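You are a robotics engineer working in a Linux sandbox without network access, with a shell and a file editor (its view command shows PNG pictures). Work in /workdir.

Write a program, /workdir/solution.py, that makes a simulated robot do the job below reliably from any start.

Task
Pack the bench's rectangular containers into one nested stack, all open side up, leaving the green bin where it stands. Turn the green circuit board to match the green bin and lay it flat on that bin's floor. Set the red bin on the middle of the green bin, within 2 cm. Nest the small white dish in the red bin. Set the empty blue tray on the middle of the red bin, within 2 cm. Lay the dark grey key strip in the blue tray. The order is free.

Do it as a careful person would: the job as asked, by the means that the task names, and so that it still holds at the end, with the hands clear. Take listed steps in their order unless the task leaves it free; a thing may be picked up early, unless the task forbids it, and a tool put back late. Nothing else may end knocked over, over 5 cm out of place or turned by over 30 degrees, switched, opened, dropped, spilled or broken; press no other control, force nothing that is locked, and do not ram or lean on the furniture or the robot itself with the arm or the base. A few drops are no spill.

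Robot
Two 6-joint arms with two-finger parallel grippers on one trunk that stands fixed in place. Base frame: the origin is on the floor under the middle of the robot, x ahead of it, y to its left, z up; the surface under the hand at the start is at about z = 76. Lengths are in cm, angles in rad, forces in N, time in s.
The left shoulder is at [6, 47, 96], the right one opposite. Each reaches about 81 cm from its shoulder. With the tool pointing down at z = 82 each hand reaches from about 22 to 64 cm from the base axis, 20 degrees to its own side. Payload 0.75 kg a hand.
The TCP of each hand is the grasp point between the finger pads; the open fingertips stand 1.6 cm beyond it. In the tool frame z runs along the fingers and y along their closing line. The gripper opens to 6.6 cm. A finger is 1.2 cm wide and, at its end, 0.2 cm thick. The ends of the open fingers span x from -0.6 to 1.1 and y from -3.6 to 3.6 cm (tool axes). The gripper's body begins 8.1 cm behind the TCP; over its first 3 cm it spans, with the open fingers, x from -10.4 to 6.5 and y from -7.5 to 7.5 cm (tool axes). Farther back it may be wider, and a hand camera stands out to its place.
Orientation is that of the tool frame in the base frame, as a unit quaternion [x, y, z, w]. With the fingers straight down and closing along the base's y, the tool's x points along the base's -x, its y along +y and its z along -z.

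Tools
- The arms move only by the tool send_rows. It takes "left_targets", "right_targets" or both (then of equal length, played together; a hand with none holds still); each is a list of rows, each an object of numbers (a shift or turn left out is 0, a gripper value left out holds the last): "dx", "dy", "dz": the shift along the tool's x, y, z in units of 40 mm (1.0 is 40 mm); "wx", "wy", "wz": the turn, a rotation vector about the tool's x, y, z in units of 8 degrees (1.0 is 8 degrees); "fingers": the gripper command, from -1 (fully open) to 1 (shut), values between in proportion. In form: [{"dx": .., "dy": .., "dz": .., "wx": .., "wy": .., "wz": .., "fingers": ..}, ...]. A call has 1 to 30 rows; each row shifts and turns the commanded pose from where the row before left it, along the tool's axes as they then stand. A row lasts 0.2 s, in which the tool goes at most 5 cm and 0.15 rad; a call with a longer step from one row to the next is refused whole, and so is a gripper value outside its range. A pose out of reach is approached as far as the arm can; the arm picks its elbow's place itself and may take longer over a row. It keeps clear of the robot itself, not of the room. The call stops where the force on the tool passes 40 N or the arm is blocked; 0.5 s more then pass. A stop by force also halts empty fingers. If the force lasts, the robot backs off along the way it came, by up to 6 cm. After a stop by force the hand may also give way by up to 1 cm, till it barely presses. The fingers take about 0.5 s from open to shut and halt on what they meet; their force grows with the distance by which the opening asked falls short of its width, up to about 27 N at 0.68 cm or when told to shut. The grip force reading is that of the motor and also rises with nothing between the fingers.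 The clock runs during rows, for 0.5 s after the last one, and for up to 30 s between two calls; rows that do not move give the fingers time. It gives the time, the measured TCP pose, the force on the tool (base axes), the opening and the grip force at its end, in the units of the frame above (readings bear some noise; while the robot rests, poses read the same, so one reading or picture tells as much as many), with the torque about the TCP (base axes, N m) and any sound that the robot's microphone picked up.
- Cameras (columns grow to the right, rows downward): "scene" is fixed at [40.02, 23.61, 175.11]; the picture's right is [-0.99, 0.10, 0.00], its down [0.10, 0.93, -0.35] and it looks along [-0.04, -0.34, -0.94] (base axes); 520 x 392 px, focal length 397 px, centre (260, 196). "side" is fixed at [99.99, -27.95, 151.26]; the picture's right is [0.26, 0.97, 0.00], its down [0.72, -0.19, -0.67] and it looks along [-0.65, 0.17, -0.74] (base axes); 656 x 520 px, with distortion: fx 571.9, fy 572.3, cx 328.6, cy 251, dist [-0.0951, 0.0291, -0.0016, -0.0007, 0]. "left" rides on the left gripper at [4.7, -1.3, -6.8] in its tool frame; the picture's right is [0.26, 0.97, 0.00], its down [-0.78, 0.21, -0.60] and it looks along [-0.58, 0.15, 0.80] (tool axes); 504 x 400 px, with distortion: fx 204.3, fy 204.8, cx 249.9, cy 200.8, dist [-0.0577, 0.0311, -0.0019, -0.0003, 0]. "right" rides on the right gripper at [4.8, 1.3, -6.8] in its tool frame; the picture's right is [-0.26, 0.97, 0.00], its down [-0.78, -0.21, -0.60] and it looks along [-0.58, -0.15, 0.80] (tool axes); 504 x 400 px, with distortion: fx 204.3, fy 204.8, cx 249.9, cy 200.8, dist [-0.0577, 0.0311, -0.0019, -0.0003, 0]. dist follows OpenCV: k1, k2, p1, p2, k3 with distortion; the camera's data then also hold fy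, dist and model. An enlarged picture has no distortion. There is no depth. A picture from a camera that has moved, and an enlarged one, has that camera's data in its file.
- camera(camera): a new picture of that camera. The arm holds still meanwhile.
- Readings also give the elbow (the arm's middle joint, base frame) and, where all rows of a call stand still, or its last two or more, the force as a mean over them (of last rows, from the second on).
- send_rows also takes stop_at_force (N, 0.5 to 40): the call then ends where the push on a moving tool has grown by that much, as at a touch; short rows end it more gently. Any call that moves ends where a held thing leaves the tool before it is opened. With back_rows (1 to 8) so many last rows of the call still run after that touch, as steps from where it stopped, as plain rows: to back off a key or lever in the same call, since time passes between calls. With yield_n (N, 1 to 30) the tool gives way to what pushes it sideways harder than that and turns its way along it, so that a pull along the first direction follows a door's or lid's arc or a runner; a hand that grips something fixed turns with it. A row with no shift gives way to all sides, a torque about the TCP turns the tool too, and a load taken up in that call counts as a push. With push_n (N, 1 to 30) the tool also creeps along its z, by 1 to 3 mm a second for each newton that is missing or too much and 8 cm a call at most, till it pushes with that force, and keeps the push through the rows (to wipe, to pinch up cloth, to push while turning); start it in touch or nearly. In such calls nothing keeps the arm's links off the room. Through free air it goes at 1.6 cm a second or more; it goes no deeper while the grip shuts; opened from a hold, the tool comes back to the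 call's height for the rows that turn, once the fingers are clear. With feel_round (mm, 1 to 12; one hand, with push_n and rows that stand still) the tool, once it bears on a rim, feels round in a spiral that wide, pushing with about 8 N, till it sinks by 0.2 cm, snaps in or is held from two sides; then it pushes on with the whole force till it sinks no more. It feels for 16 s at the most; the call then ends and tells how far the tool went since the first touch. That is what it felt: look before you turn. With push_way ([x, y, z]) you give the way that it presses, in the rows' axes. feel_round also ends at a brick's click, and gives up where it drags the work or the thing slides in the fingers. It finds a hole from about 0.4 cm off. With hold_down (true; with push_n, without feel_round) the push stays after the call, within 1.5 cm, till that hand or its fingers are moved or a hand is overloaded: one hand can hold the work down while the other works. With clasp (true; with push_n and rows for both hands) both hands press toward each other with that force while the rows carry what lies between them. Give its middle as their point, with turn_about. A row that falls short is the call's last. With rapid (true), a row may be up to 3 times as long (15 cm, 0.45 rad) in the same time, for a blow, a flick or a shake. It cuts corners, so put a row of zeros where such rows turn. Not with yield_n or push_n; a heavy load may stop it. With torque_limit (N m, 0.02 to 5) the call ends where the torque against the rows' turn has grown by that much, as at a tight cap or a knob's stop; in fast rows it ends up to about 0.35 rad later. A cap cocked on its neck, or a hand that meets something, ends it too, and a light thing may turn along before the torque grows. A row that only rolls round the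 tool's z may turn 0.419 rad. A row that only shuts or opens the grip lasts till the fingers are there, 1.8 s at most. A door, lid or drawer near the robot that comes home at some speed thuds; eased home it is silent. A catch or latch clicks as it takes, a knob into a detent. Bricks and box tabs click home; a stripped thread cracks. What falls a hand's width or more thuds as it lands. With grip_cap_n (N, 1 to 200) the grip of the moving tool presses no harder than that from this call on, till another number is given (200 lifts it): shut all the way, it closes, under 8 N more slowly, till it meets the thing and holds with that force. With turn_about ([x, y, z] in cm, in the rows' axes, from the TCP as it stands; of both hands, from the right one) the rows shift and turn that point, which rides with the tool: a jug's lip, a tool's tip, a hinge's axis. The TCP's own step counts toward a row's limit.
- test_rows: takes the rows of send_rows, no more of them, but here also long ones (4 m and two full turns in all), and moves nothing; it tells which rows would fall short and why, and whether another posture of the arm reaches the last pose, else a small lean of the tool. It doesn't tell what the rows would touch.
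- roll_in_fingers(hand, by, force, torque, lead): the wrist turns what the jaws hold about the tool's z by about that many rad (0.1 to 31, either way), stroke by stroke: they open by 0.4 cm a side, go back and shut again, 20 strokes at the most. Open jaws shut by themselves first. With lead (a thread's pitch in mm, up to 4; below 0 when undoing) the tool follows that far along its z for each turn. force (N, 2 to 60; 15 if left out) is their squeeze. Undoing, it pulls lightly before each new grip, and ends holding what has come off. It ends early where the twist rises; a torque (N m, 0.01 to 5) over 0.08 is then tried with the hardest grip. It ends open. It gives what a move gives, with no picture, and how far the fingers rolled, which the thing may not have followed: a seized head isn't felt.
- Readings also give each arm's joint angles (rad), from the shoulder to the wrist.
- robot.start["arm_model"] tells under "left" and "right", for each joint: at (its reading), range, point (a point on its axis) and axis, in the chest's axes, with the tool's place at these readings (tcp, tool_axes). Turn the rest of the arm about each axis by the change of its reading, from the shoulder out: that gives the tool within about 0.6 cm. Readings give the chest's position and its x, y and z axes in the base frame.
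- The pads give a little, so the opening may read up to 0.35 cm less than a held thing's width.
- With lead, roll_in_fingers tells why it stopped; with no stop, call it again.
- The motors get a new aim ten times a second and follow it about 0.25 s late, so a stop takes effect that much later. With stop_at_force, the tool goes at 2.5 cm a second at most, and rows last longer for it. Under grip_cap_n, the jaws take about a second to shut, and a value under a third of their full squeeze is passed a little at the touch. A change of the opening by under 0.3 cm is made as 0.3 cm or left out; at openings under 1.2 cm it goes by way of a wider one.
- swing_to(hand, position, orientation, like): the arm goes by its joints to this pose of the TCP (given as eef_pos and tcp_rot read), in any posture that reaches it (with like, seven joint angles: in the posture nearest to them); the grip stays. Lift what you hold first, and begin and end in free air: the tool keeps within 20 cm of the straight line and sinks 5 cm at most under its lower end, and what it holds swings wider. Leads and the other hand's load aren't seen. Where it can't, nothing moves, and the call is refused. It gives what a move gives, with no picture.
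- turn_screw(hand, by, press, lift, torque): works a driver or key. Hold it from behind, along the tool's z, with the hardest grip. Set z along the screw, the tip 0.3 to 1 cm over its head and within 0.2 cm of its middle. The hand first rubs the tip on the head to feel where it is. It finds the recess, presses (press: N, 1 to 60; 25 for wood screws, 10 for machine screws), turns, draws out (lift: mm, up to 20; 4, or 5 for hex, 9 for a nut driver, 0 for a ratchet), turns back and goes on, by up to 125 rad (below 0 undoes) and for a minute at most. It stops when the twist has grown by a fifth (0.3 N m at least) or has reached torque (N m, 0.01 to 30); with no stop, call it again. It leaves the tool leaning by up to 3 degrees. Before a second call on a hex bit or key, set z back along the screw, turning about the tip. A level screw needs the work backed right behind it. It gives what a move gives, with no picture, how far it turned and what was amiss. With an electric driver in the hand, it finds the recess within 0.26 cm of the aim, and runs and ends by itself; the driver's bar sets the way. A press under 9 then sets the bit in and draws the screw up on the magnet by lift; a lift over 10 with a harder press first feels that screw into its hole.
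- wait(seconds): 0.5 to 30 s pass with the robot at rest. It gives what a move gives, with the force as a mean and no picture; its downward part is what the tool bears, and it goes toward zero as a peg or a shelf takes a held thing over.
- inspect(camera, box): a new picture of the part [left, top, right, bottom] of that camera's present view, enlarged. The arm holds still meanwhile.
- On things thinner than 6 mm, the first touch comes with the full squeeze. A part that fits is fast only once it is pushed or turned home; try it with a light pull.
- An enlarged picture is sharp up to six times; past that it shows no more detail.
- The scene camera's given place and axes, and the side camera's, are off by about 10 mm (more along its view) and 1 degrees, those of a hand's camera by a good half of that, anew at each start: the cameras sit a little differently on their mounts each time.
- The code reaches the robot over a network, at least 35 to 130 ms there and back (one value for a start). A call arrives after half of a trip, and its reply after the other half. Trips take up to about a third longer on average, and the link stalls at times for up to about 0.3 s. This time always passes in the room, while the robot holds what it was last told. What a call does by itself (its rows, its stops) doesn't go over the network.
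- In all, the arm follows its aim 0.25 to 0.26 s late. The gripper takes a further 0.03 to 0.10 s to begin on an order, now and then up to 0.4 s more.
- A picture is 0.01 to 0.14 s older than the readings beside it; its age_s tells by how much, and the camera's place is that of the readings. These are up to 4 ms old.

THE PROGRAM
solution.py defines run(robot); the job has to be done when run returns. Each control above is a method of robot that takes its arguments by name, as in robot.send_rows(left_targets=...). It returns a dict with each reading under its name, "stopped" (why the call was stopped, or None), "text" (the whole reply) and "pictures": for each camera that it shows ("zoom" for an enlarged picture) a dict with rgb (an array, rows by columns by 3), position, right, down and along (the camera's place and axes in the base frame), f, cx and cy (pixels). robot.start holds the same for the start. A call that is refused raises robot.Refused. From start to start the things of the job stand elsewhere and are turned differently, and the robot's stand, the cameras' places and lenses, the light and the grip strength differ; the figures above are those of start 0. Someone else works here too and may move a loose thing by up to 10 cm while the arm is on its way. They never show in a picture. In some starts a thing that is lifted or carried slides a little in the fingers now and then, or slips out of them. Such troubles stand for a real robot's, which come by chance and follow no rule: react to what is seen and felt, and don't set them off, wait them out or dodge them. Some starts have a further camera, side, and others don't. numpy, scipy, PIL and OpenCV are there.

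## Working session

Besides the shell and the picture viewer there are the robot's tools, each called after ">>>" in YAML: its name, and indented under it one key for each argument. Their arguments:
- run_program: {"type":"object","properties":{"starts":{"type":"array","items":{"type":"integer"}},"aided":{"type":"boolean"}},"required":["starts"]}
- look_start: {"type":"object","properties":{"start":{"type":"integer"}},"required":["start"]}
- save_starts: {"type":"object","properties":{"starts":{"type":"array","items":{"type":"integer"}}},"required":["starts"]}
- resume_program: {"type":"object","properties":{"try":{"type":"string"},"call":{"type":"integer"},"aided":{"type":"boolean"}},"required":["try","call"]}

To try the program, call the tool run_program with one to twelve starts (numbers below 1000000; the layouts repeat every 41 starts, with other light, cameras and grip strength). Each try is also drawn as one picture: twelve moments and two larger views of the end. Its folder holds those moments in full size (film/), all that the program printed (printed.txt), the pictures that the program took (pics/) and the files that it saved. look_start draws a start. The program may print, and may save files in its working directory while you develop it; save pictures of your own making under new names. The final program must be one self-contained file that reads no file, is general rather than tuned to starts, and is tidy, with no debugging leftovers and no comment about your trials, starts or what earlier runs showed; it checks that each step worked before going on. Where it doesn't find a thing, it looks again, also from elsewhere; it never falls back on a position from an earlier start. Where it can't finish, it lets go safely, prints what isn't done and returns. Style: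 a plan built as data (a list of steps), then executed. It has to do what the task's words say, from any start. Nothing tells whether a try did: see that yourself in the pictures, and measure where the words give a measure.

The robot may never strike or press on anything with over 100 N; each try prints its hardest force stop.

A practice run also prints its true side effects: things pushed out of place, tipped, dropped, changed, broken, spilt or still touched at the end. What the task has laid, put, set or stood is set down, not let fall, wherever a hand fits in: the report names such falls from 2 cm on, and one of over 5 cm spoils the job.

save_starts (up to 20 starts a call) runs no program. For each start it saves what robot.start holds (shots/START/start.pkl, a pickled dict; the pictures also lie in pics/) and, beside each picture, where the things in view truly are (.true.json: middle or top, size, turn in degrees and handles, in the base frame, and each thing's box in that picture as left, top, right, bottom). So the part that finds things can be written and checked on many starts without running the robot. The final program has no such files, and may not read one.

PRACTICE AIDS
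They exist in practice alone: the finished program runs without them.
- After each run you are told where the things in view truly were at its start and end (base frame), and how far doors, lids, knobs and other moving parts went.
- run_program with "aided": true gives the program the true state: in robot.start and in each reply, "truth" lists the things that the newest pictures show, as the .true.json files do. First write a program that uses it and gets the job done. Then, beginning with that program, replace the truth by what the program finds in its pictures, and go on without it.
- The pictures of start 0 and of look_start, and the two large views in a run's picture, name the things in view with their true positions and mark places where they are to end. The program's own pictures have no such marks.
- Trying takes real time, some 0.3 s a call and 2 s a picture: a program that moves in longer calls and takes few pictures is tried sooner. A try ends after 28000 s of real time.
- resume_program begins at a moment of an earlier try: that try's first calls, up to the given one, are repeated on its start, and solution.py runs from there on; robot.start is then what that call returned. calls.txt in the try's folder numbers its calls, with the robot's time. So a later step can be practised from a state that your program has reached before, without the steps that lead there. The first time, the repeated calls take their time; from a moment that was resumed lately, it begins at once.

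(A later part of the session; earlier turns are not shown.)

>>> run_program:
  starts: [135,136,138,139,140,141,142,143,144,145]

```text
start 135: the program ran to its end; ended at 293 s after 173 calls; force stops 0; side effects: none; picture: runs/020_start135/film.png
truly, at the start (base frame, cm): circuit board middle [35.9, 13.3, 75.8], turned -133.0 degrees; green tested bin top [48.0, -27.0, 76.2], turned -90.0 degrees; red reject bin middle [50.9, -40.3, 79.0], turned -90.0 degrees; green tested bin middle [48.0, -27.0, 79.0], turned -90.0 degrees; screw dish middle [33.2, -42.2, 76.9], turned -125.0 degrees; red reject bin top [50.9, -40.3, 76.2], turned -90.0 degrees; key strip tray middle [51.8, -11.1, 77.1], turned -92.0 degrees; silicone key strip middle [31.3, -25.6, 76.4], turned 121.0 degrees; key strip tray top [51.8, -11.1, 76.2], turned -92.0 degrees; inspection stamp middle [35.0, 33.5, 79.2], turned 0.0 degrees; ink pad middle [48.5, 34.2, 76.1], turned -90.0 degrees; tester mains plug middle [64.5, 38.8, 81.9], turned 0.0 degrees; panel housing middle [31.9, -64.9, 77.5], turned -90.0 degrees; panel housing middle [38.9, -64.9, 77.5], turned -90.0 degrees; supply mains plug middle [74.5, 38.8, 81.9], turned 0.0 degrees; panel housing middle [46.0, -65.2, 77.5], turned -90.0 degrees
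truly, at the end (base frame, cm): circuit board middle [48.5, -26.9, 76.9], turned -180.0 degrees; green tested bin top [48.0, -27.0, 76.2], turned -90.0 degrees; red reject bin middle [48.0, -27.0, 85.0], turned -81.0 degrees; green tested bin middle [48.0, -27.0, 79.0], turned -90.0 degrees; screw dish middle [48.0, -27.2, 83.3], turned -171.0 degrees; red reject bin top [48.0, -27.0, 82.2], turned -81.0 degrees; key strip tray middle [48.4, -26.5, 89.1], turned -98.0 degrees; silicone key strip middle [48.3, -26.6, 88.8], turned 173.0 degrees; key strip tray top [48.4, -26.5, 88.2], turned -98.0 degrees; inspection stamp middle [35.0, 33.5, 79.2], turned 0.0 degrees; panel housing middle [31.9, -64.9, 77.5], turned -90.0 degrees; panel housing middle [38.9, -64.9, 77.5], turned -90.0 degrees; ink pad middle [48.5, 34.2, 76.1], turned -90.0 degrees; panel housing middle [46.0, -65.2, 77.5], turned -90.0 degrees; tester mains plug middle [64.5, 38.8, 81.9], turned 0.0 degrees; screwdriver bit middle [36.6, -87.8, 77.1], turned to -0.0 degrees (shut 0.0, open 360.0)
truly, parts that move: screwdriver bit turns from 0 (shut) to 360 (open) degrees: -0 at the start, -0 to -0 on the way, -0 at the end; tester lid turns from 0 (shut) to 100 (open) degrees: -0 at the start, -0 to -0 on the way, -0 at the end; test button slides from 0 (shut) to 4 (open) mm: -0 at the start, -0 to -0 on the way, -0 at the end; tester power switch turns from -12 (shut) to 12 (open) degrees: -12 at the start, -12 to -12 on the way, -12 at the end
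Done: the circuit board in the green bin
Done: the red bin on the green bin
Done: the white dish in the red bin
Done: the blue tray on the red bin
Done: the key strip in the blue tray

start 136: the program ran to its end; ended at 310 s after 177 calls; force stops 0; side effects: none; picture: runs/020_start136/film.png
truly, at the start (base frame, cm): circuit board middle [47.1, 5.4, 75.8], turned 47.0 degrees; green tested bin top [50.3, -23.1, 76.2], turned 87.0 degrees; red reject bin middle [50.7, -43.1, 79.0], turned -90.0 degrees; green tested bin middle [50.3, -23.1, 79.0], turned 87.0 degrees; screw dish middle [34.9, -43.8, 76.9], turned -64.0 degrees; red reject bin top [50.7, -43.1, 76.2], turned -90.0 degrees; key strip tray middle [50.1, -10.2, 77.1], turned -92.0 degrees; silicone key strip middle [27.7, -36.0, 76.4], turned 90.0 degrees; key strip tray top [50.1, -10.2, 76.2], turned -92.0 degrees; lot card middle [31.6, -10.0, 76.1], turned -90.0 degrees; panel housing middle [31.9, -64.9, 77.5], turned -90.0 degrees; panel housing middle [38.9, -64.9, 77.5], turned -90.0 degrees; panel housing middle [46.0, -65.2, 77.5], turned -90.0 degrees; inspection stamp middle [35.0, 33.5, 79.2], turned 0.0 degrees; tester power switch middle [70.1, -29.3, 80.8], turned to -12.0 degrees (shut -12.0, open 12.0)
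truly, at the end (base frame, cm): circuit board middle [49.7, -23.3, 76.9], turned -6.0 degrees; green tested bin top [50.3, -23.1, 76.2], turned 87.0 degrees; red reject bin middle [50.4, -23.2, 85.0], turned -84.0 degrees; green tested bin middle [50.3, -23.1, 79.0], turned 87.0 degrees; screw dish middle [50.3, -23.1, 83.3], turned 5.0 degrees; red reject bin top [50.4, -23.2, 82.2], turned -84.0 degrees; key strip tray middle [50.3, -23.3, 89.1], turned -101.0 degrees; silicone key strip middle [50.6, -23.6, 88.8], turned 169.0 degrees; key strip tray top [50.3, -23.3, 88.2], turned -101.0 degrees; inspection stamp middle [35.0, 33.5, 79.2], turned 0.0 degrees; panel housing middle [31.9, -64.9, 77.5], turned -90.0 degrees; panel housing middle [38.9, -64.9, 77.5], turned -90.0 degrees; ink pad middle [48.5, 34.2, 76.1], turned -90.0 degrees; panel housing middle [46.0, -65.2, 77.5], turned -90.0 degrees; small black screw middle [52.5, -71.2, 77.3], turned -12.0 degrees; small black screw middle [52.5, -72.3, 77.3], turned -9.0 degrees
truly, parts that move: tester power switch turns from -12 (shut) to 12 (open) degrees: -12 at the start, -12 to -12 on the way, -12 at the end; tester lid turns from 0 (shut) to 100 (open) degrees: -0 at the start, -0 to -0 on the way, -0 at the end; test button slides from 0 (shut) to 4 (open) mm: -0 at the start, -0 to -0 on the way, -0 at the end
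Done: the circuit board in the green bin
Done: the red bin on the green bin
Done: the white dish in the red bin
Done: the blue tray on the red bin
Done: the key strip in the blue tray

start 138: the program ran to its end; ended at 322 s after 181 calls; force stops 0; side effects: none; picture: runs/020_start138/film.png
truly, at the start (base frame, cm): circuit board middle [58.1, 17.4, 75.8], turned 139.0 degrees; green tested bin top [58.0, -17.0, 76.2], turned -90.0 degrees; red reject bin middle [58.9, -33.3, 79.0], turned -90.0 degrees; green tested bin middle [58.0, -17.0, 79.0], turned -90.0 degrees; screw dish middle [39.9, -30.2, 76.9], turned -179.0 degrees; red reject bin top [58.9, -33.3, 76.2], turned -90.0 degrees; key strip tray middle [54.1, -4.1, 77.1], turned -92.0 degrees; silicone key strip middle [42.7, -17.9, 76.4], turned 58.0 degrees; key strip tray top [54.1, -4.1, 76.2], turned -92.0 degrees; lot card middle [41.6, 0.0, 76.1], turned -90.0 degrees
truly, at the end (base frame, cm): circuit board middle [58.4, -17.3, 76.9], turned 180.0 degrees; red reject bin middle [58.1, -17.1, 85.0], turned -100.0 degrees; green tested bin middle [58.0, -17.0, 79.0], turned -90.0 degrees; screw dish middle [58.1, -16.9, 83.3], turned 171.0 degrees; red reject bin top [58.1, -17.1, 82.2], turned -100.0 degrees; key strip tray middle [58.4, -16.9, 89.1], turned -116.0 degrees; silicone key strip middle [58.4, -17.2, 88.8], turned -3.0 degrees; key strip tray top [58.4, -16.9, 88.2], turned -116.0 degrees; inspection stamp middle [45.0, 43.5, 79.2], turned 0.0 degrees; panel housing middle [41.9, -54.9, 77.5], turned -90.0 degrees; panel housing middle [48.9, -54.9, 77.5], turned -90.0 degrees; ink pad middle [58.5, 44.2, 76.1], turned -90.0 degrees; screwdriver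 bit middle [46.6, -77.8, 77.1], turned to -0.0 degrees (shut 0.0, open 360.0); panel housing middle [56.0, -55.2, 77.5], turned -90.0 degrees; torque ring middle [49.9, -77.8, 77.1], turned to -0.0 degrees (shut -90.0, open 90.0); screwdriver trigger middle [55.7, -78.0, 79.5], turned to -0.0 degrees (shut 0.0, open 9.0)
truly, parts that move: tester lid turns from 0 (shut) to 100 (open) degrees: -0 at the start, -0 to -0 on the way, -0 at the end; test button slides from 0 (shut) to 4 (open) mm: -0 at the start, -0 to -0 on the way, -0 at the end; screwdriver bit turns from 0 (shut) to 360 (open) degrees: -0 at the start, -0 to -0 on the way, -0 at the end; torque ring turns from -90 (shut) to 90 (open) degrees: -0 at the start, -0 to -0 on the way, -0 at the end; tester power switch turns from -12 (shut) to 12 (open) degrees: -12 at the start, -12 to -12 on the way, -12 at the end; screwdriver trigger turns from 0 (shut) to 9 (open) degrees: -0 at the start, -0 to -0 on the way, -0 at the end
Done: the circuit board in the green bin
Done: the red bin on the green bin
Done: the white dish in the red bin
Done: the blue tray on the red bin
Done: the key strip in the blue tray

start 139: the program ran to its end; ended at 370 s after 207 calls; force stops 0; side effects: none; picture: runs/020_start139/film.png
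truly, at the start (base frame, cm): circuit board middle [57.8, 18.5, 75.8], turned 41.0 degrees; green tested bin top [54.6, -27.9, 76.2], turned 101.0 degrees; red reject bin middle [56.9, -44.5, 79.0], turned -90.0 degrees; green tested bin middle [54.6, -27.9, 79.0], turned 101.0 degrees; screw dish middle [40.1, -43.6, 76.9], turned 73.0 degrees; red reject bin top [56.9, -44.5, 76.2], turned -90.0 degrees; key strip tray middle [60.1, -11.9, 77.1], turned -92.0 degrees; silicone key strip middle [39.8, -25.1, 76.4], turned 73.0 degrees; key strip tray top [60.1, -11.9, 76.2], turned -92.0 degrees; inspection stamp middle [45.0, 33.5, 79.2], turned 0.0 degrees; ink pad middle [58.5, 34.2, 76.1], turned -90.0 degrees; panel housing middle [41.9, -64.9, 77.5], turned -90.0 degrees; lot card middle [41.6, -10.0, 76.1], turned -90.0 degrees; panel housing middle [48.9, -64.9, 77.5], turned -90.0 degrees; tester mains plug middle [74.5, 38.8, 81.9], turned 0.0 degrees; panel housing middle [56.0, -65.2, 77.5], turned -90.0 degrees
truly, at the end (base frame, cm): circuit board middle [53.9, -28.1, 76.9], turned 7.0 degrees; green tested bin top [54.6, -27.9, 76.2], turned 101.0 degrees; red reject bin middle [54.6, -28.0, 85.0], turned -89.0 degrees; green tested bin middle [54.6, -27.9, 79.0], turned 101.0 degrees; screw dish middle [54.9, -28.0, 83.3], turned 2.0 degrees; red reject bin top [54.6, -28.0, 82.2], turned -89.0 degrees; key strip tray middle [55.0, -27.9, 89.1], turned -71.0 degrees; silicone key strip middle [55.0, -28.0, 88.8], turned 18.0 degrees; key strip tray top [55.0, -27.9, 88.2], turned -71.0 degrees; inspection stamp middle [45.0, 33.5, 79.2], turned 0.0 degrees; panel housing middle [41.9, -64.9, 77.5], turned -90.0 degrees; panel housing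 middle [48.9, -64.9, 77.5], turned -90.0 degrees; ink pad middle [58.5, 34.2, 76.1], turned -90.0 degrees; panel housing middle [56.0, -65.2, 77.5], turned -90.0 degrees
truly, parts that move: tester lid turns from 0 (shut) to 100 (open) degrees: -0 at the start, -0 to -0 on the way, -0 at the end; tester power switch turns from -12 (shut) to 12 (open) degrees: -12 at the start, -12 to -12 on the way, -12 at the end; test button slides from 0 (shut) to 4 (open) mm: -0 at the start, -0 to -0 on the way, -0 at the end
While putting the key strip in the blue tray: the key strip is not seen where it was.
Done: the circuit board in the green bin
Done: the red bin on the green bin
Done: the white dish in the red bin
Done: the blue tray on the red bin
Done: the key strip in the blue tray

start 140: the program ran to its end; ended at 376 s after 207 calls; force stops 0; side effects: none; picture: runs/020_start140/film.png
truly, at the start (base frame, cm): circuit board middle [48.2, 11.2, 75.8], turned -70.0 degrees; green tested bin top [45.8, -25.0, 76.2], turned 85.0 degrees; red reject bin middle [49.3, -44.7, 79.0], turned -90.0 degrees; green tested bin middle [45.8, -25.0, 79.0], turned 85.0 degrees; screw dish middle [30.9, -44.6, 76.9], turned -160.0 degrees; red reject bin top [49.3, -44.7, 76.2], turned -90.0 degrees; key strip tray middle [52.4, -9.2, 77.1], turned -92.0 degrees; silicone key strip middle [29.5, -26.0, 76.4], turned 58.0 degrees; key strip tray top [52.4, -9.2, 76.2], turned -92.0 degrees; inspection stamp middle [35.0, 33.5, 79.2], turned 0.0 degrees; ink pad middle [48.5, 34.2, 76.1], turned -90.0 degrees; tester mains plug middle [64.5, 38.8, 81.9], turned 0.0 degrees; lot card middle [31.6, -10.0, 76.1], turned -90.0 degrees; panel housing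 middle [31.9, -64.9, 77.5], turned -90.0 degrees; panel housing middle [38.9, -64.9, 77.5], turned -90.0 degrees; supply mains plug middle [74.5, 38.8, 81.9], turned 0.0 degrees
truly, at the end (base frame, cm): circuit board middle [45.0, -24.6, 76.9], turned -9.0 degrees; green tested bin top [45.9, -25.0, 76.2], turned 85.0 degrees; red reject bin middle [45.9, -25.0, 85.0], turned -87.0 degrees; green tested bin middle [45.9, -25.0, 79.0], turned 85.0 degrees; screw dish middle [45.5, -25.2, 83.3], turned -177.0 degrees; red reject bin top [45.9, -25.0, 82.2], turned -87.0 degrees; key strip tray middle [45.8, -24.9, 89.1], turned -69.0 degrees; silicone key strip middle [45.7, -24.8, 88.8], turned 21.0 degrees; key strip tray top [45.8, -24.9, 88.2], turned -69.0 degrees; inspection stamp middle [35.0, 33.5, 79.2], turned 0.0 degrees; panel housing middle [31.9, -64.9, 77.5], turned -90.0 degrees; panel housing middle [38.9, -64.9, 77.5], turned -90.0 degrees; ink pad middle [48.5, 34.2, 76.1], turned -90.0 degrees; panel housing middle [46.0, -65.2, 77.5], turned -90.0 degrees; tester mains plug middle [64.5, 38.8, 81.9], turned 0.0 degrees; screwdriver bit middle [36.6, -87.8, 77.1], turned to -0.0 degrees (shut 0.0, open 360.0)
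truly, parts that move: screwdriver bit turns from 0 (shut) to 360 (open) degrees: -0 at the start, -0 to -0 on the way, -0 at the end; tester lid turns from 0 (shut) to 100 (open) degrees: -0 at the start, -0 to -0 on the way, -0 at the end; tester power switch turns from -12 (shut) to 12 (open) degrees: -12 at the start, -12 to -12 on the way, -12 at the end; test button slides from 0 (shut) to 4 (open) mm: -0 at the start, -0 to -0 on the way, -0 at the end
While putting the key strip in the blue tray: the key strip is not seen where it was.
Done: the circuit board in the green bin
Done: the red bin on the green bin
Done: the white dish in the red bin
Done: the blue tray on the red bin
Done: the key strip in the blue tray

start 141: the program ran to its end; ended at 287 s after 167 calls; force stops 0; side effects: none; picture: runs/020_start141/film.png
truly, at the start (base frame, cm): circuit board middle [57.3, 11.5, 75.8], turned 146.0 degrees; green tested bin top [55.7, -21.1, 76.2], turned -99.0 degrees; red reject bin middle [52.8, -36.2, 79.0], turned -90.0 degrees; green tested bin middle [55.7, -21.1, 79.0], turned -99.0 degrees; screw dish middle [36.0, -33.9, 76.9], turned 127.0 degrees; red reject bin top [52.8, -36.2, 76.2], turned -90.0 degrees; key strip tray middle [53.5, -6.8, 77.1], turned -92.0 degrees; silicone key strip middle [38.5, -19.0, 76.4], turned -119.0 degrees; key strip tray top [53.5, -6.8, 76.2], turned -92.0 degrees; inspection stamp middle [40.0, 38.5, 79.2], turned 0.0 degrees; ink pad middle [53.5, 39.2, 76.1], turned -90.0 degrees; panel housing middle [36.9, -59.9, 77.5], turned -90.0 degrees; panel housing middle [43.9, -59.9, 77.5], turned -90.0 degrees; tester mains plug middle [69.5, 43.8, 81.9], turned 0.0 degrees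; panel housing middle [51.0, -60.2, 77.5], turned -90.0 degrees; lot card middle [36.6, -5.0, 76.1], turned -90.0 degrees
truly, at the end (base frame, cm): circuit board middle [56.3, -21.3, 76.9], turned 171.0 degrees; green tested bin top [55.7, -21.1, 76.2], turned -99.0 degrees; red reject bin middle [55.9, -21.1, 85.0], turned -90.0 degrees; green tested bin middle [55.7, -21.1, 79.0], turned -99.0 degrees; screw dish middle [56.1, -21.1, 83.3], turned 179.0 degrees; red reject bin top [55.9, -21.1, 82.2], turned -90.0 degrees; key strip tray middle [55.8, -21.6, 89.1], turned -108.0 degrees; silicone key strip middle [55.9, -21.4, 88.8], turned 164.0 degrees; key strip tray top [55.8, -21.6, 88.2], turned -108.0 degrees; inspection stamp middle [40.0, 38.5, 79.2], turned 0.0 degrees; panel housing middle [36.9, -59.9, 77.5], turned -90.0 degrees; panel housing middle [43.9, -59.9, 77.5], turned -90.0 degrees; ink pad middle [53.5, 39.2, 76.1], turned -90.0 degrees; panel housing middle [51.0, -60.2, 77.5], turned -90.0 degrees; screwdriver bit middle [41.6, -82.8, 77.1], turned to -0.0 degrees (shut 0.0, open 360.0); torque ring middle [44.9, -82.8, 77.1], turned to -0.0 degrees (shut -90.0, open 90.0)
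truly, parts that move: screwdriver bit turns from 0 (shut) to 360 (open) degrees: -0 at the start, -0 to -0 on the way, -0 at the end; torque ring turns from -90 (shut) to 90 (open) degrees: -0 at the start, -0 to -0 on the way, -0 at the end; tester lid turns from 0 (shut) to 100 (open) degrees: -0 at the start, -0 to -0 on the way, -0 at the end; tester power switch turns from -12 (shut) to 12 (open) degrees: -12 at the start, -12 to -12 on the way, -12 at the end; test button slides from 0 (shut) to 4 (open) mm: -0 at the start, -0 to -0 on the way, -0 at the end
Done: the circuit board in the green bin
Done: the red bin on the green bin
Done: the white dish in the red bin
Done: the blue tray on the red bin
Done: the key strip in the blue tray

start 142: the program ran to its end; ended at 324 s after 197 calls; force stops 0; side effects: none; picture: runs/020_start142/film.png
truly, at the start (base frame, cm): circuit board middle [40.5, 13.3, 75.8], turned 152.0 degrees; green tested bin top [48.4, -28.7, 76.2], turned 82.0 degrees; red reject bin middle [50.2, -44.0, 79.0], turned -90.0 degrees; green tested bin middle [48.4, -28.7, 79.0], turned 82.0 degrees; screw dish middle [34.4, -45.3, 76.9], turned -73.0 degrees; red reject bin top [50.2, -44.0, 76.2], turned -90.0 degrees; key strip tray middle [51.3, -7.7, 77.1], turned -92.0 degrees; silicone key strip middle [31.3, -30.1, 76.4], turned -29.0 degrees; key strip tray top [51.3, -7.7, 76.2], turned -92.0 degrees; lot card middle [31.6, -10.0, 76.1], turned -90.0 degrees; panel housing middle [38.9, -64.9, 77.5], turned -90.0 degrees; panel housing middle [31.9, -64.9, 77.5], turned -90.0 degrees; panel housing middle [46.0, -65.2, 77.5], turned -90.0 degrees; inspection stamp middle [35.0, 33.5,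 79.2], turned 0.0 degrees; tester power switch middle [70.1, -29.3, 80.8], turned to -12.0 degrees (shut -12.0, open 12.0)
truly, at the end (base frame, cm): circuit board middle [49.0, -28.8, 76.9], turned 173.0 degrees; green tested bin top [48.4, -28.7, 76.2], turned 82.0 degrees; red reject bin middle [48.4, -28.8, 85.0], turned -89.0 degrees; green tested bin middle [48.4, -28.7, 79.0], turned 82.0 degrees; screw dish middle [48.3, -28.8, 83.3], turned 1.0 degrees; red reject bin top [48.4, -28.8, 82.2], turned -89.0 degrees; key strip tray middle [48.5, -28.6, 89.1], turned -73.0 degrees; silicone key strip middle [48.3, -28.8, 88.8], turned 17.0 degrees; key strip tray top [48.5, -28.6, 88.2], turned -73.0 degrees; inspection stamp middle [35.0, 33.5, 79.2], turned 0.0 degrees; panel housing middle [31.9, -64.9, 77.5], turned -90.0 degrees; panel housing middle [38.9, -64.9, 77.5], turned -90.0 degrees; ink pad middle [48.5, 34.2, 76.1], turned -90.0 degrees; panel housing middle [46.0, -65.2, 77.5], turned -90.0 degrees; screwdriver bit middle [36.6, -87.8, 77.1], turned to -0.0 degrees (shut 0.0, open 360.0); screw shaker plate middle [54.6, -75.0, 77.0], turned -90.0 degrees
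truly, parts that move: tester power switch turns from -12 (shut) to 12 (open) degrees: -12 at the start, -12 to -12 on the way, -12 at the end; screwdriver bit turns from 0 (shut) to 360 (open) degrees: -0 at the start, -0 to -0 on the way, -0 at the end; tester lid turns from 0 (shut) to 100 (open) degrees: -0 at the start, -0 to -0 on the way, -0 at the end; test button slides from 0 (shut) to 4 (open) mm: -0 at the start, -0 to -0 on the way, -0 at the end
Done: the circuit board in the green bin
Done: the red bin on the green bin
Done: the white dish in the red bin
Done: the blue tray on the red bin
Done: the key strip in the blue tray

start 143: the program ran to its end; ended at 290 s after 166 calls; force stops 0; side effects: none; picture: runs/020_start143/film.png
truly, at the start (base frame, cm): circuit board middle [50.3, 24.1, 75.8], turned 112.0 degrees; green tested bin top [58.6, -16.6, 76.2], turned 87.0 degrees; red reject bin middle [59.1, -29.9, 79.0], turned -90.0 degrees; green tested bin middle [58.6, -16.6, 79.0], turned 87.0 degrees; screw dish middle [41.3, -30.2, 76.9], turned 19.0 degrees; red reject bin top [59.1, -29.9, 76.2], turned -90.0 degrees; key strip tray middle [56.8, -0.9, 77.1], turned -92.0 degrees; silicone key strip middle [41.9, -19.9, 76.4], turned 145.0 degrees; key strip tray top [56.8, -0.9, 76.2], turned -92.0 degrees; lot card middle [41.6, 0.0, 76.1], turned -90.0 degrees; panel housing middle [41.9, -54.9, 77.5], turned -90.0 degrees; panel housing middle [48.9, -54.9, 77.5], turned -90.0 degrees; panel housing middle [56.0, -55.2, 77.5], turned -90.0 degrees
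truly, at the end (base frame, cm): circuit board middle [59.0, -16.7, 76.9], turned 174.0 degrees; green tested bin top [58.6, -16.6, 76.2], turned 86.0 degrees; red reject bin middle [58.6, -16.3, 85.0], turned -85.0 degrees; green tested bin middle [58.6, -16.6, 79.0], turned 86.0 degrees; screw dish middle [59.0, -16.2, 83.3], turned 6.0 degrees; red reject bin top [58.6, -16.3, 82.2], turned -85.0 degrees; key strip tray middle [58.9, -16.4, 89.1], turned -102.0 degrees; silicone key strip middle [58.9, -16.4, 88.8], turned 168.0 degrees; key strip tray top [58.9, -16.4, 88.2], turned -102.0 degrees; inspection stamp middle [45.0, 43.5, 79.2], turned 0.0 degrees; panel housing middle [41.9, -54.9, 77.5], turned -90.0 degrees; panel housing middle [48.9, -54.9, 77.5], turned -90.0 degrees; ink pad middle [58.5, 44.2, 76.1], turned -90.0 degrees; screwdriver bit middle [46.6, -77.8, 77.1], turned to -0.0 degrees (shut 0.0, open 360.0); panel housing middle [56.0, -55.2, 77.5], turned -90.0 degrees; torque ring middle [49.9, -77.8, 77.1], turned to -0.0 degrees (shut -90.0, open 90.0)
truly, parts that move: screwdriver bit turns from 0 (shut) to 360 (open) degrees: -0 at the start, -0 to -0 on the way, -0 at the end; torque ring turns from -90 (shut) to 90 (open) degrees: -0 at the start, -0 to -0 on the way, -0 at the end; tester lid turns from 0 (shut) to 100 (open) degrees: -0 at the start, -0 to -0 on the way, -0 at the end; tester power switch turns from -12 (shut) to 12 (open) degrees: -12 at the start, -12 to -12 on the way, -12 at the end; test button slides from 0 (shut) to 4 (open) mm: -0 at the start, -0 to -0 on the way, -0 at the end
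Done: the circuit board in the green bin
Done: the red bin on the green bin
Done: the white dish in the red bin
Done: the blue tray on the red bin
Done: the key strip in the blue tray

start 144: the program ran to its end; ended at 291 s after 176 calls; force stops 0; side effects: none; picture: runs/020_start144/film.png
truly, at the start (base frame, cm): circuit board middle [55.4, 13.7, 75.8], turned -119.0 degrees; green tested bin top [55.9, -21.0, 76.2], turned 179.0 degrees; red reject bin middle [60.7, -38.9, 79.0], turned -90.0 degrees; green tested bin middle [55.9, -21.0, 79.0], turned 179.0 degrees; screw dish middle [40.6, -32.6, 76.9], turned -70.0 degrees; red reject bin top [60.7, -38.9, 76.2], turned -90.0 degrees; key strip tray middle [54.7, -3.8, 77.1], turned -92.0 degrees; silicone key strip middle [41.9, -19.5, 76.4], turned -67.0 degrees; key strip tray top [54.7, -3.8, 76.2], turned -92.0 degrees; lot card middle [41.6, -5.0, 76.1], turned -90.0 degrees; panel housing middle [41.9, -59.9, 77.5], turned -90.0 degrees; panel housing middle [48.9, -59.9, 77.5], turned -90.0 degrees; panel housing middle [56.0, -60.2, 77.5], turned -90.0 degrees
truly, at the end (base frame, cm): circuit board middle [56.1, -20.7, 76.9], turned -94.0 degrees; green tested bin top [55.9, -21.0, 76.2], turned 179.0 degrees; red reject bin middle [56.1, -21.1, 85.0], turned -172.0 degrees; green tested bin middle [55.9, -21.0, 79.0], turned 179.0 degrees; screw dish middle [56.0, -21.1, 83.3], turned -81.0 degrees; red reject bin top [56.1, -21.1, 82.2], turned -172.0 degrees; key strip tray middle [56.1, -21.4, 89.1], turned -155.0 degrees; silicone key strip middle [56.0, -21.5, 88.8], turned -42.0 degrees; key strip tray top [56.1, -21.4, 88.2], turned -155.0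 degrees; inspection stamp middle [45.0, 38.5, 79.2], turned 0.0 degrees; panel housing middle [41.9, -59.9, 77.5], turned -90.0 degrees; panel housing middle [48.9, -59.9, 77.5], turned -90.0 degrees; ink pad middle [58.5, 39.2, 76.1], turned -90.0 degrees; panel housing middle [56.0, -60.2, 77.5], turned -90.0 degrees; screwdriver bit middle [46.6, -82.8, 77.1], turned to -0.0 degrees (shut 0.0, open 360.0); torque ring middle [49.9, -82.8, 77.1], turned to -0.0 degrees (shut -90.0, open 90.0)
truly, parts that move: screwdriver bit turns from 0 (shut) to 360 (open) degrees: -0 at the start, -0 to -0 on the way, -0 at the end; torque ring turns from -90 (shut) to 90 (open) degrees: -0 at the start, -0 to -0 on the way, -0 at the end; tester lid turns from 0 (shut) to 100 (open) degrees: -0 at the start, -0 to -0 on the way, -0 at the end; tester power switch turns from -12 (shut) to 12 (open) degrees: -12 at the start, -12 to -12 on the way, -12 at the end; test button slides from 0 (shut) to 4 (open) mm: -0 at the start, -0 to -0 on the way, -0 at the end; counter reset button slides from 0 (shut) to 4 (open) mm: -0 at the start, -0 to -0 on the way, -0 at the end
Done: the circuit board in the green bin
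Done: the red bin on the green bin
Done: the white dish in the red bin
Done: the blue tray on the red bin
Done: the key strip in the blue tray

start 145: the program ran to its end; ended at 367 s after 191 calls; force stops 0; side effects: none; picture: runs/020_start145/film.png
truly, at the start (base frame, cm): circuit board middle [58.8, 18.9, 75.8], turned -134.0 degrees; green tested bin top [56.3, -13.6, 76.2], turned 92.0 degrees; red reject bin middle [58.1, -30.4, 79.0], turned -90.0 degrees; green tested bin middle [56.3, -13.6, 79.0], turned 92.0 degrees; screw dish middle [41.0, -33.4, 76.9], turned -112.0 degrees; red reject bin top [58.1, -30.4, 76.2], turned -90.0 degrees; key strip tray middle [54.8, 3.5, 77.1], turned -92.0 degrees; silicone key strip middle [38.8, -15.7, 76.4], turned -99.0 degrees; key strip tray top [54.8, 3.5, 76.2], turned -92.0 degrees; lot card middle [41.6, 0.0, 76.1], turned -90.0 degrees
truly, at the end (base frame, cm): circuit board middle [56.9, -14.7, 76.9], turned -179.0 degrees; green tested bin top [56.3, -13.6, 76.2], turned 92.0 degrees; red reject bin middle [56.7, -13.6, 85.0], turned -98.0 degrees; green tested bin middle [56.3, -13.6, 79.0], turned 92.0 degrees; screw dish middle [56.6, -14.8, 83.3], turned -8.0 degrees; red reject bin top [56.7, -13.6, 82.2], turned -98.0 degrees; key strip tray middle [56.6, -13.4, 89.1], turned -81.0 degrees; silicone key strip middle [56.5, -13.2, 88.8], turned -171.0 degrees; key strip tray top [56.6, -13.4, 88.2], turned -81.0 degrees; inspection stamp middle [45.0, 43.5, 79.2], turned 0.0 degrees; panel housing middle [41.9, -54.9, 77.5], turned -90.0 degrees; panel housing middle [48.9, -54.9, 77.5], turned -90.0 degrees; ink pad middle [58.5, 44.2, 76.1], turned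 -90.0 degrees; screwdriver bit middle [46.6, -77.8, 77.1], turned to -0.0 degrees (shut 0.0, open 360.0); panel housing middle [56.0, -55.2, 77.5], turned -90.0 degrees; torque ring middle [49.9, -77.8, 77.1], turned to -0.0 degrees (shut -90.0, open 90.0)
truly, parts that move: screwdriver bit turns from 0 (shut) to 360 (open) degrees: -0 at the start, -0 to -0 on the way, -0 at the end; torque ring turns from -90 (shut) to 90 (open) degrees: -0 at the start, -0 to -0 on the way, -0 at the end; tester lid turns from 0 (shut) to 100 (open) degrees: -0 at the start, -0 to -0 on the way, -0 at the end; tester power switch turns from -12 (shut) to 12 (open) degrees: -12 at the start, -12 to -12 on the way, -12 at the end; test button slides from 0 (shut) to 4 (open) mm: -0 at the start, -0 to -0 on the way, -0 at the end
While putting the circuit board in the green bin: the circuit board lies elsewhere than planned for.
Done: the circuit board in the green bin
Done: the red bin on the green bin
Done: the white dish in the red bin
Done: the blue tray on the red bin
Done: the key strip in the blue tray
```

```bash
cd /workdir && cmp solution.py dev/prog.py && echo same && wc -l solution.py && python3 -m py_compile solution.py && echo compiles; grep -nE "open\(|pickle|truth|imwrite|\.save\(" solution.py | head; ls -d runs/020*; ls runs/020_start139; echo; for s in 139 140 145; do echo "== $s"; cat runs/020_start$s/printed.txt; done
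```

```text
same
1569 solution.py
compiles
runs/020_start135
runs/020_start136
runs/020_start138
runs/020_start139
runs/020_start140
runs/020_start141
runs/020_start142
runs/020_start143
runs/020_start144
runs/020_start145
calls.txt
film
film.png
pics
printed.txt
solution.py

== 139
While putting the key strip in the blue tray: the key strip is not seen where it was.
Done: the circuit board in the green bin
Done: the red bin on the green bin
Done: the white dish in the red bin
Done: the blue tray on the red bin
Done: the key strip in the blue tray
== 140
While putting the key strip in the blue tray: the key strip is not seen where it was.
Done: the circuit board in the green bin
Done: the red bin on the green bin
Done: the white dish in the red bin
Done: the blue tray on the red bin
Done: the key strip in the blue tray
== 145
While putting the circuit board in the green bin: the circuit board lies elsewhere than planned for.
Done: the circuit board in the green bin
Done: the red bin on the green bin
Done: the white dish in the red bin
Done: the blue tray on the red bin
Done: the key strip in the blue tray
```

View /workdir/runs/020_start139/film.png

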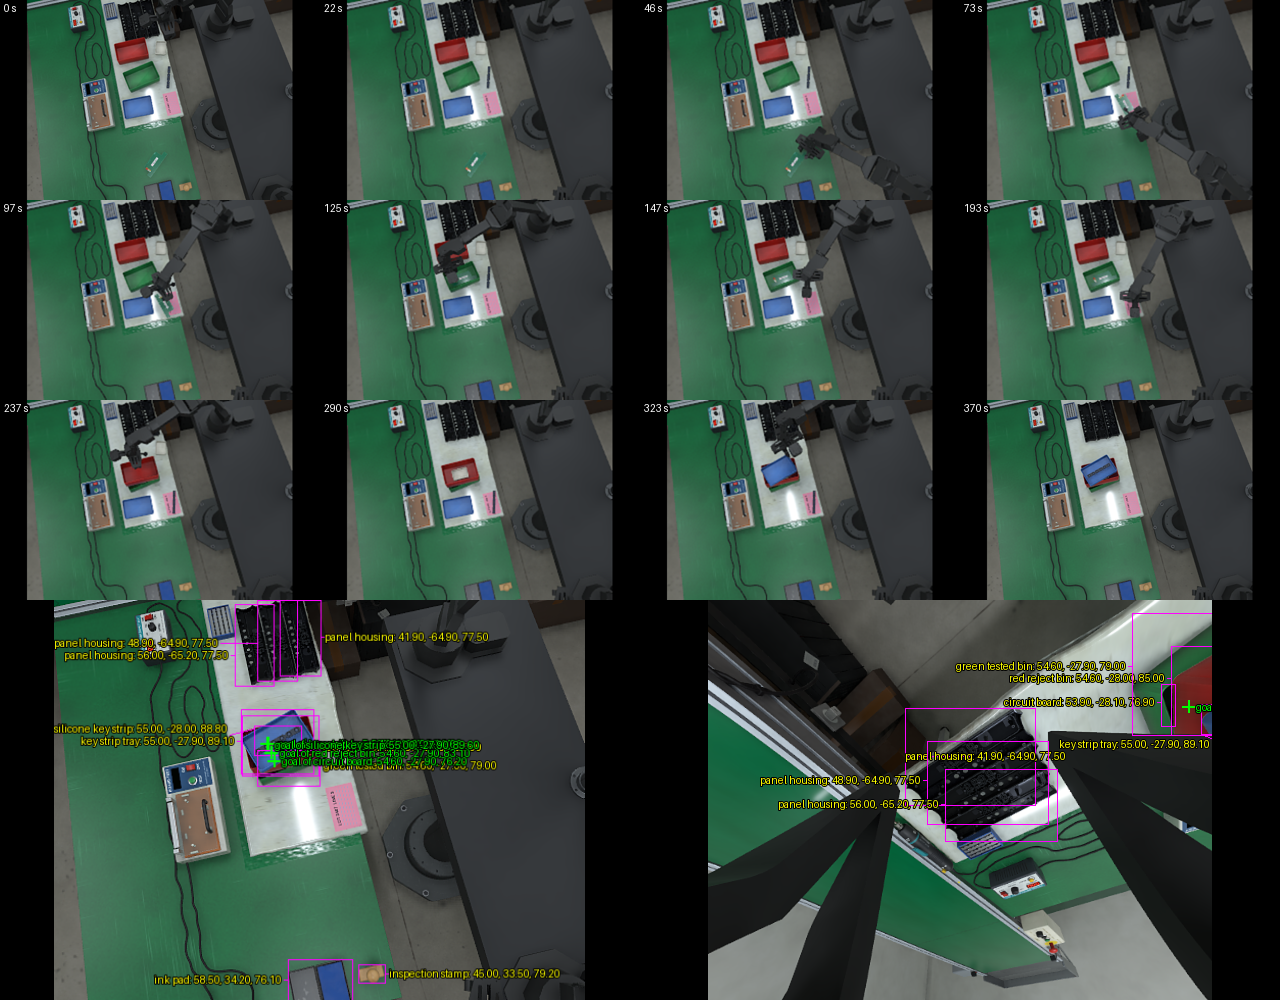

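View /workdir/runs/020_start145/film.png

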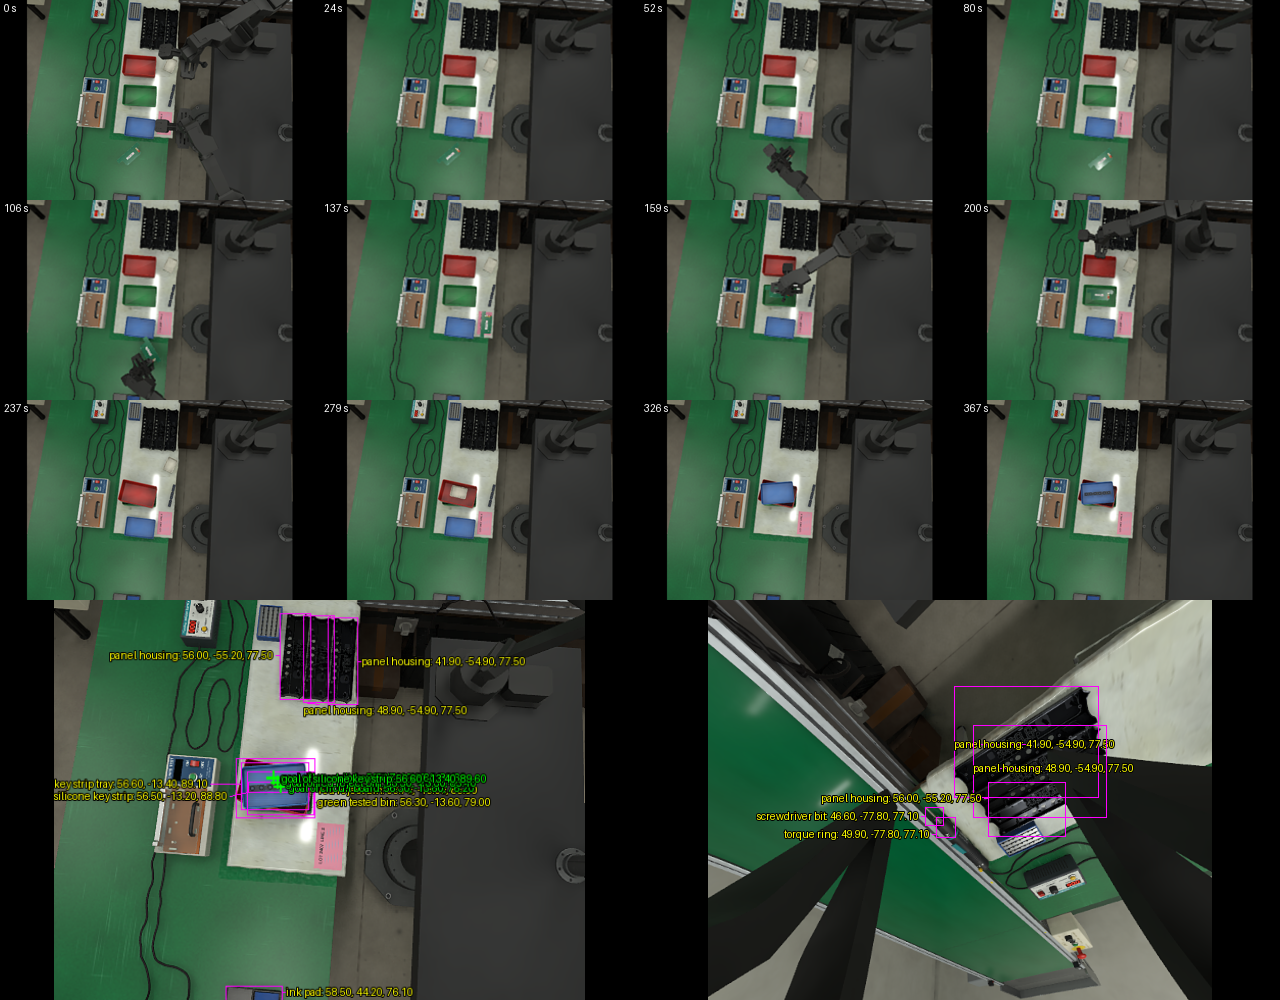

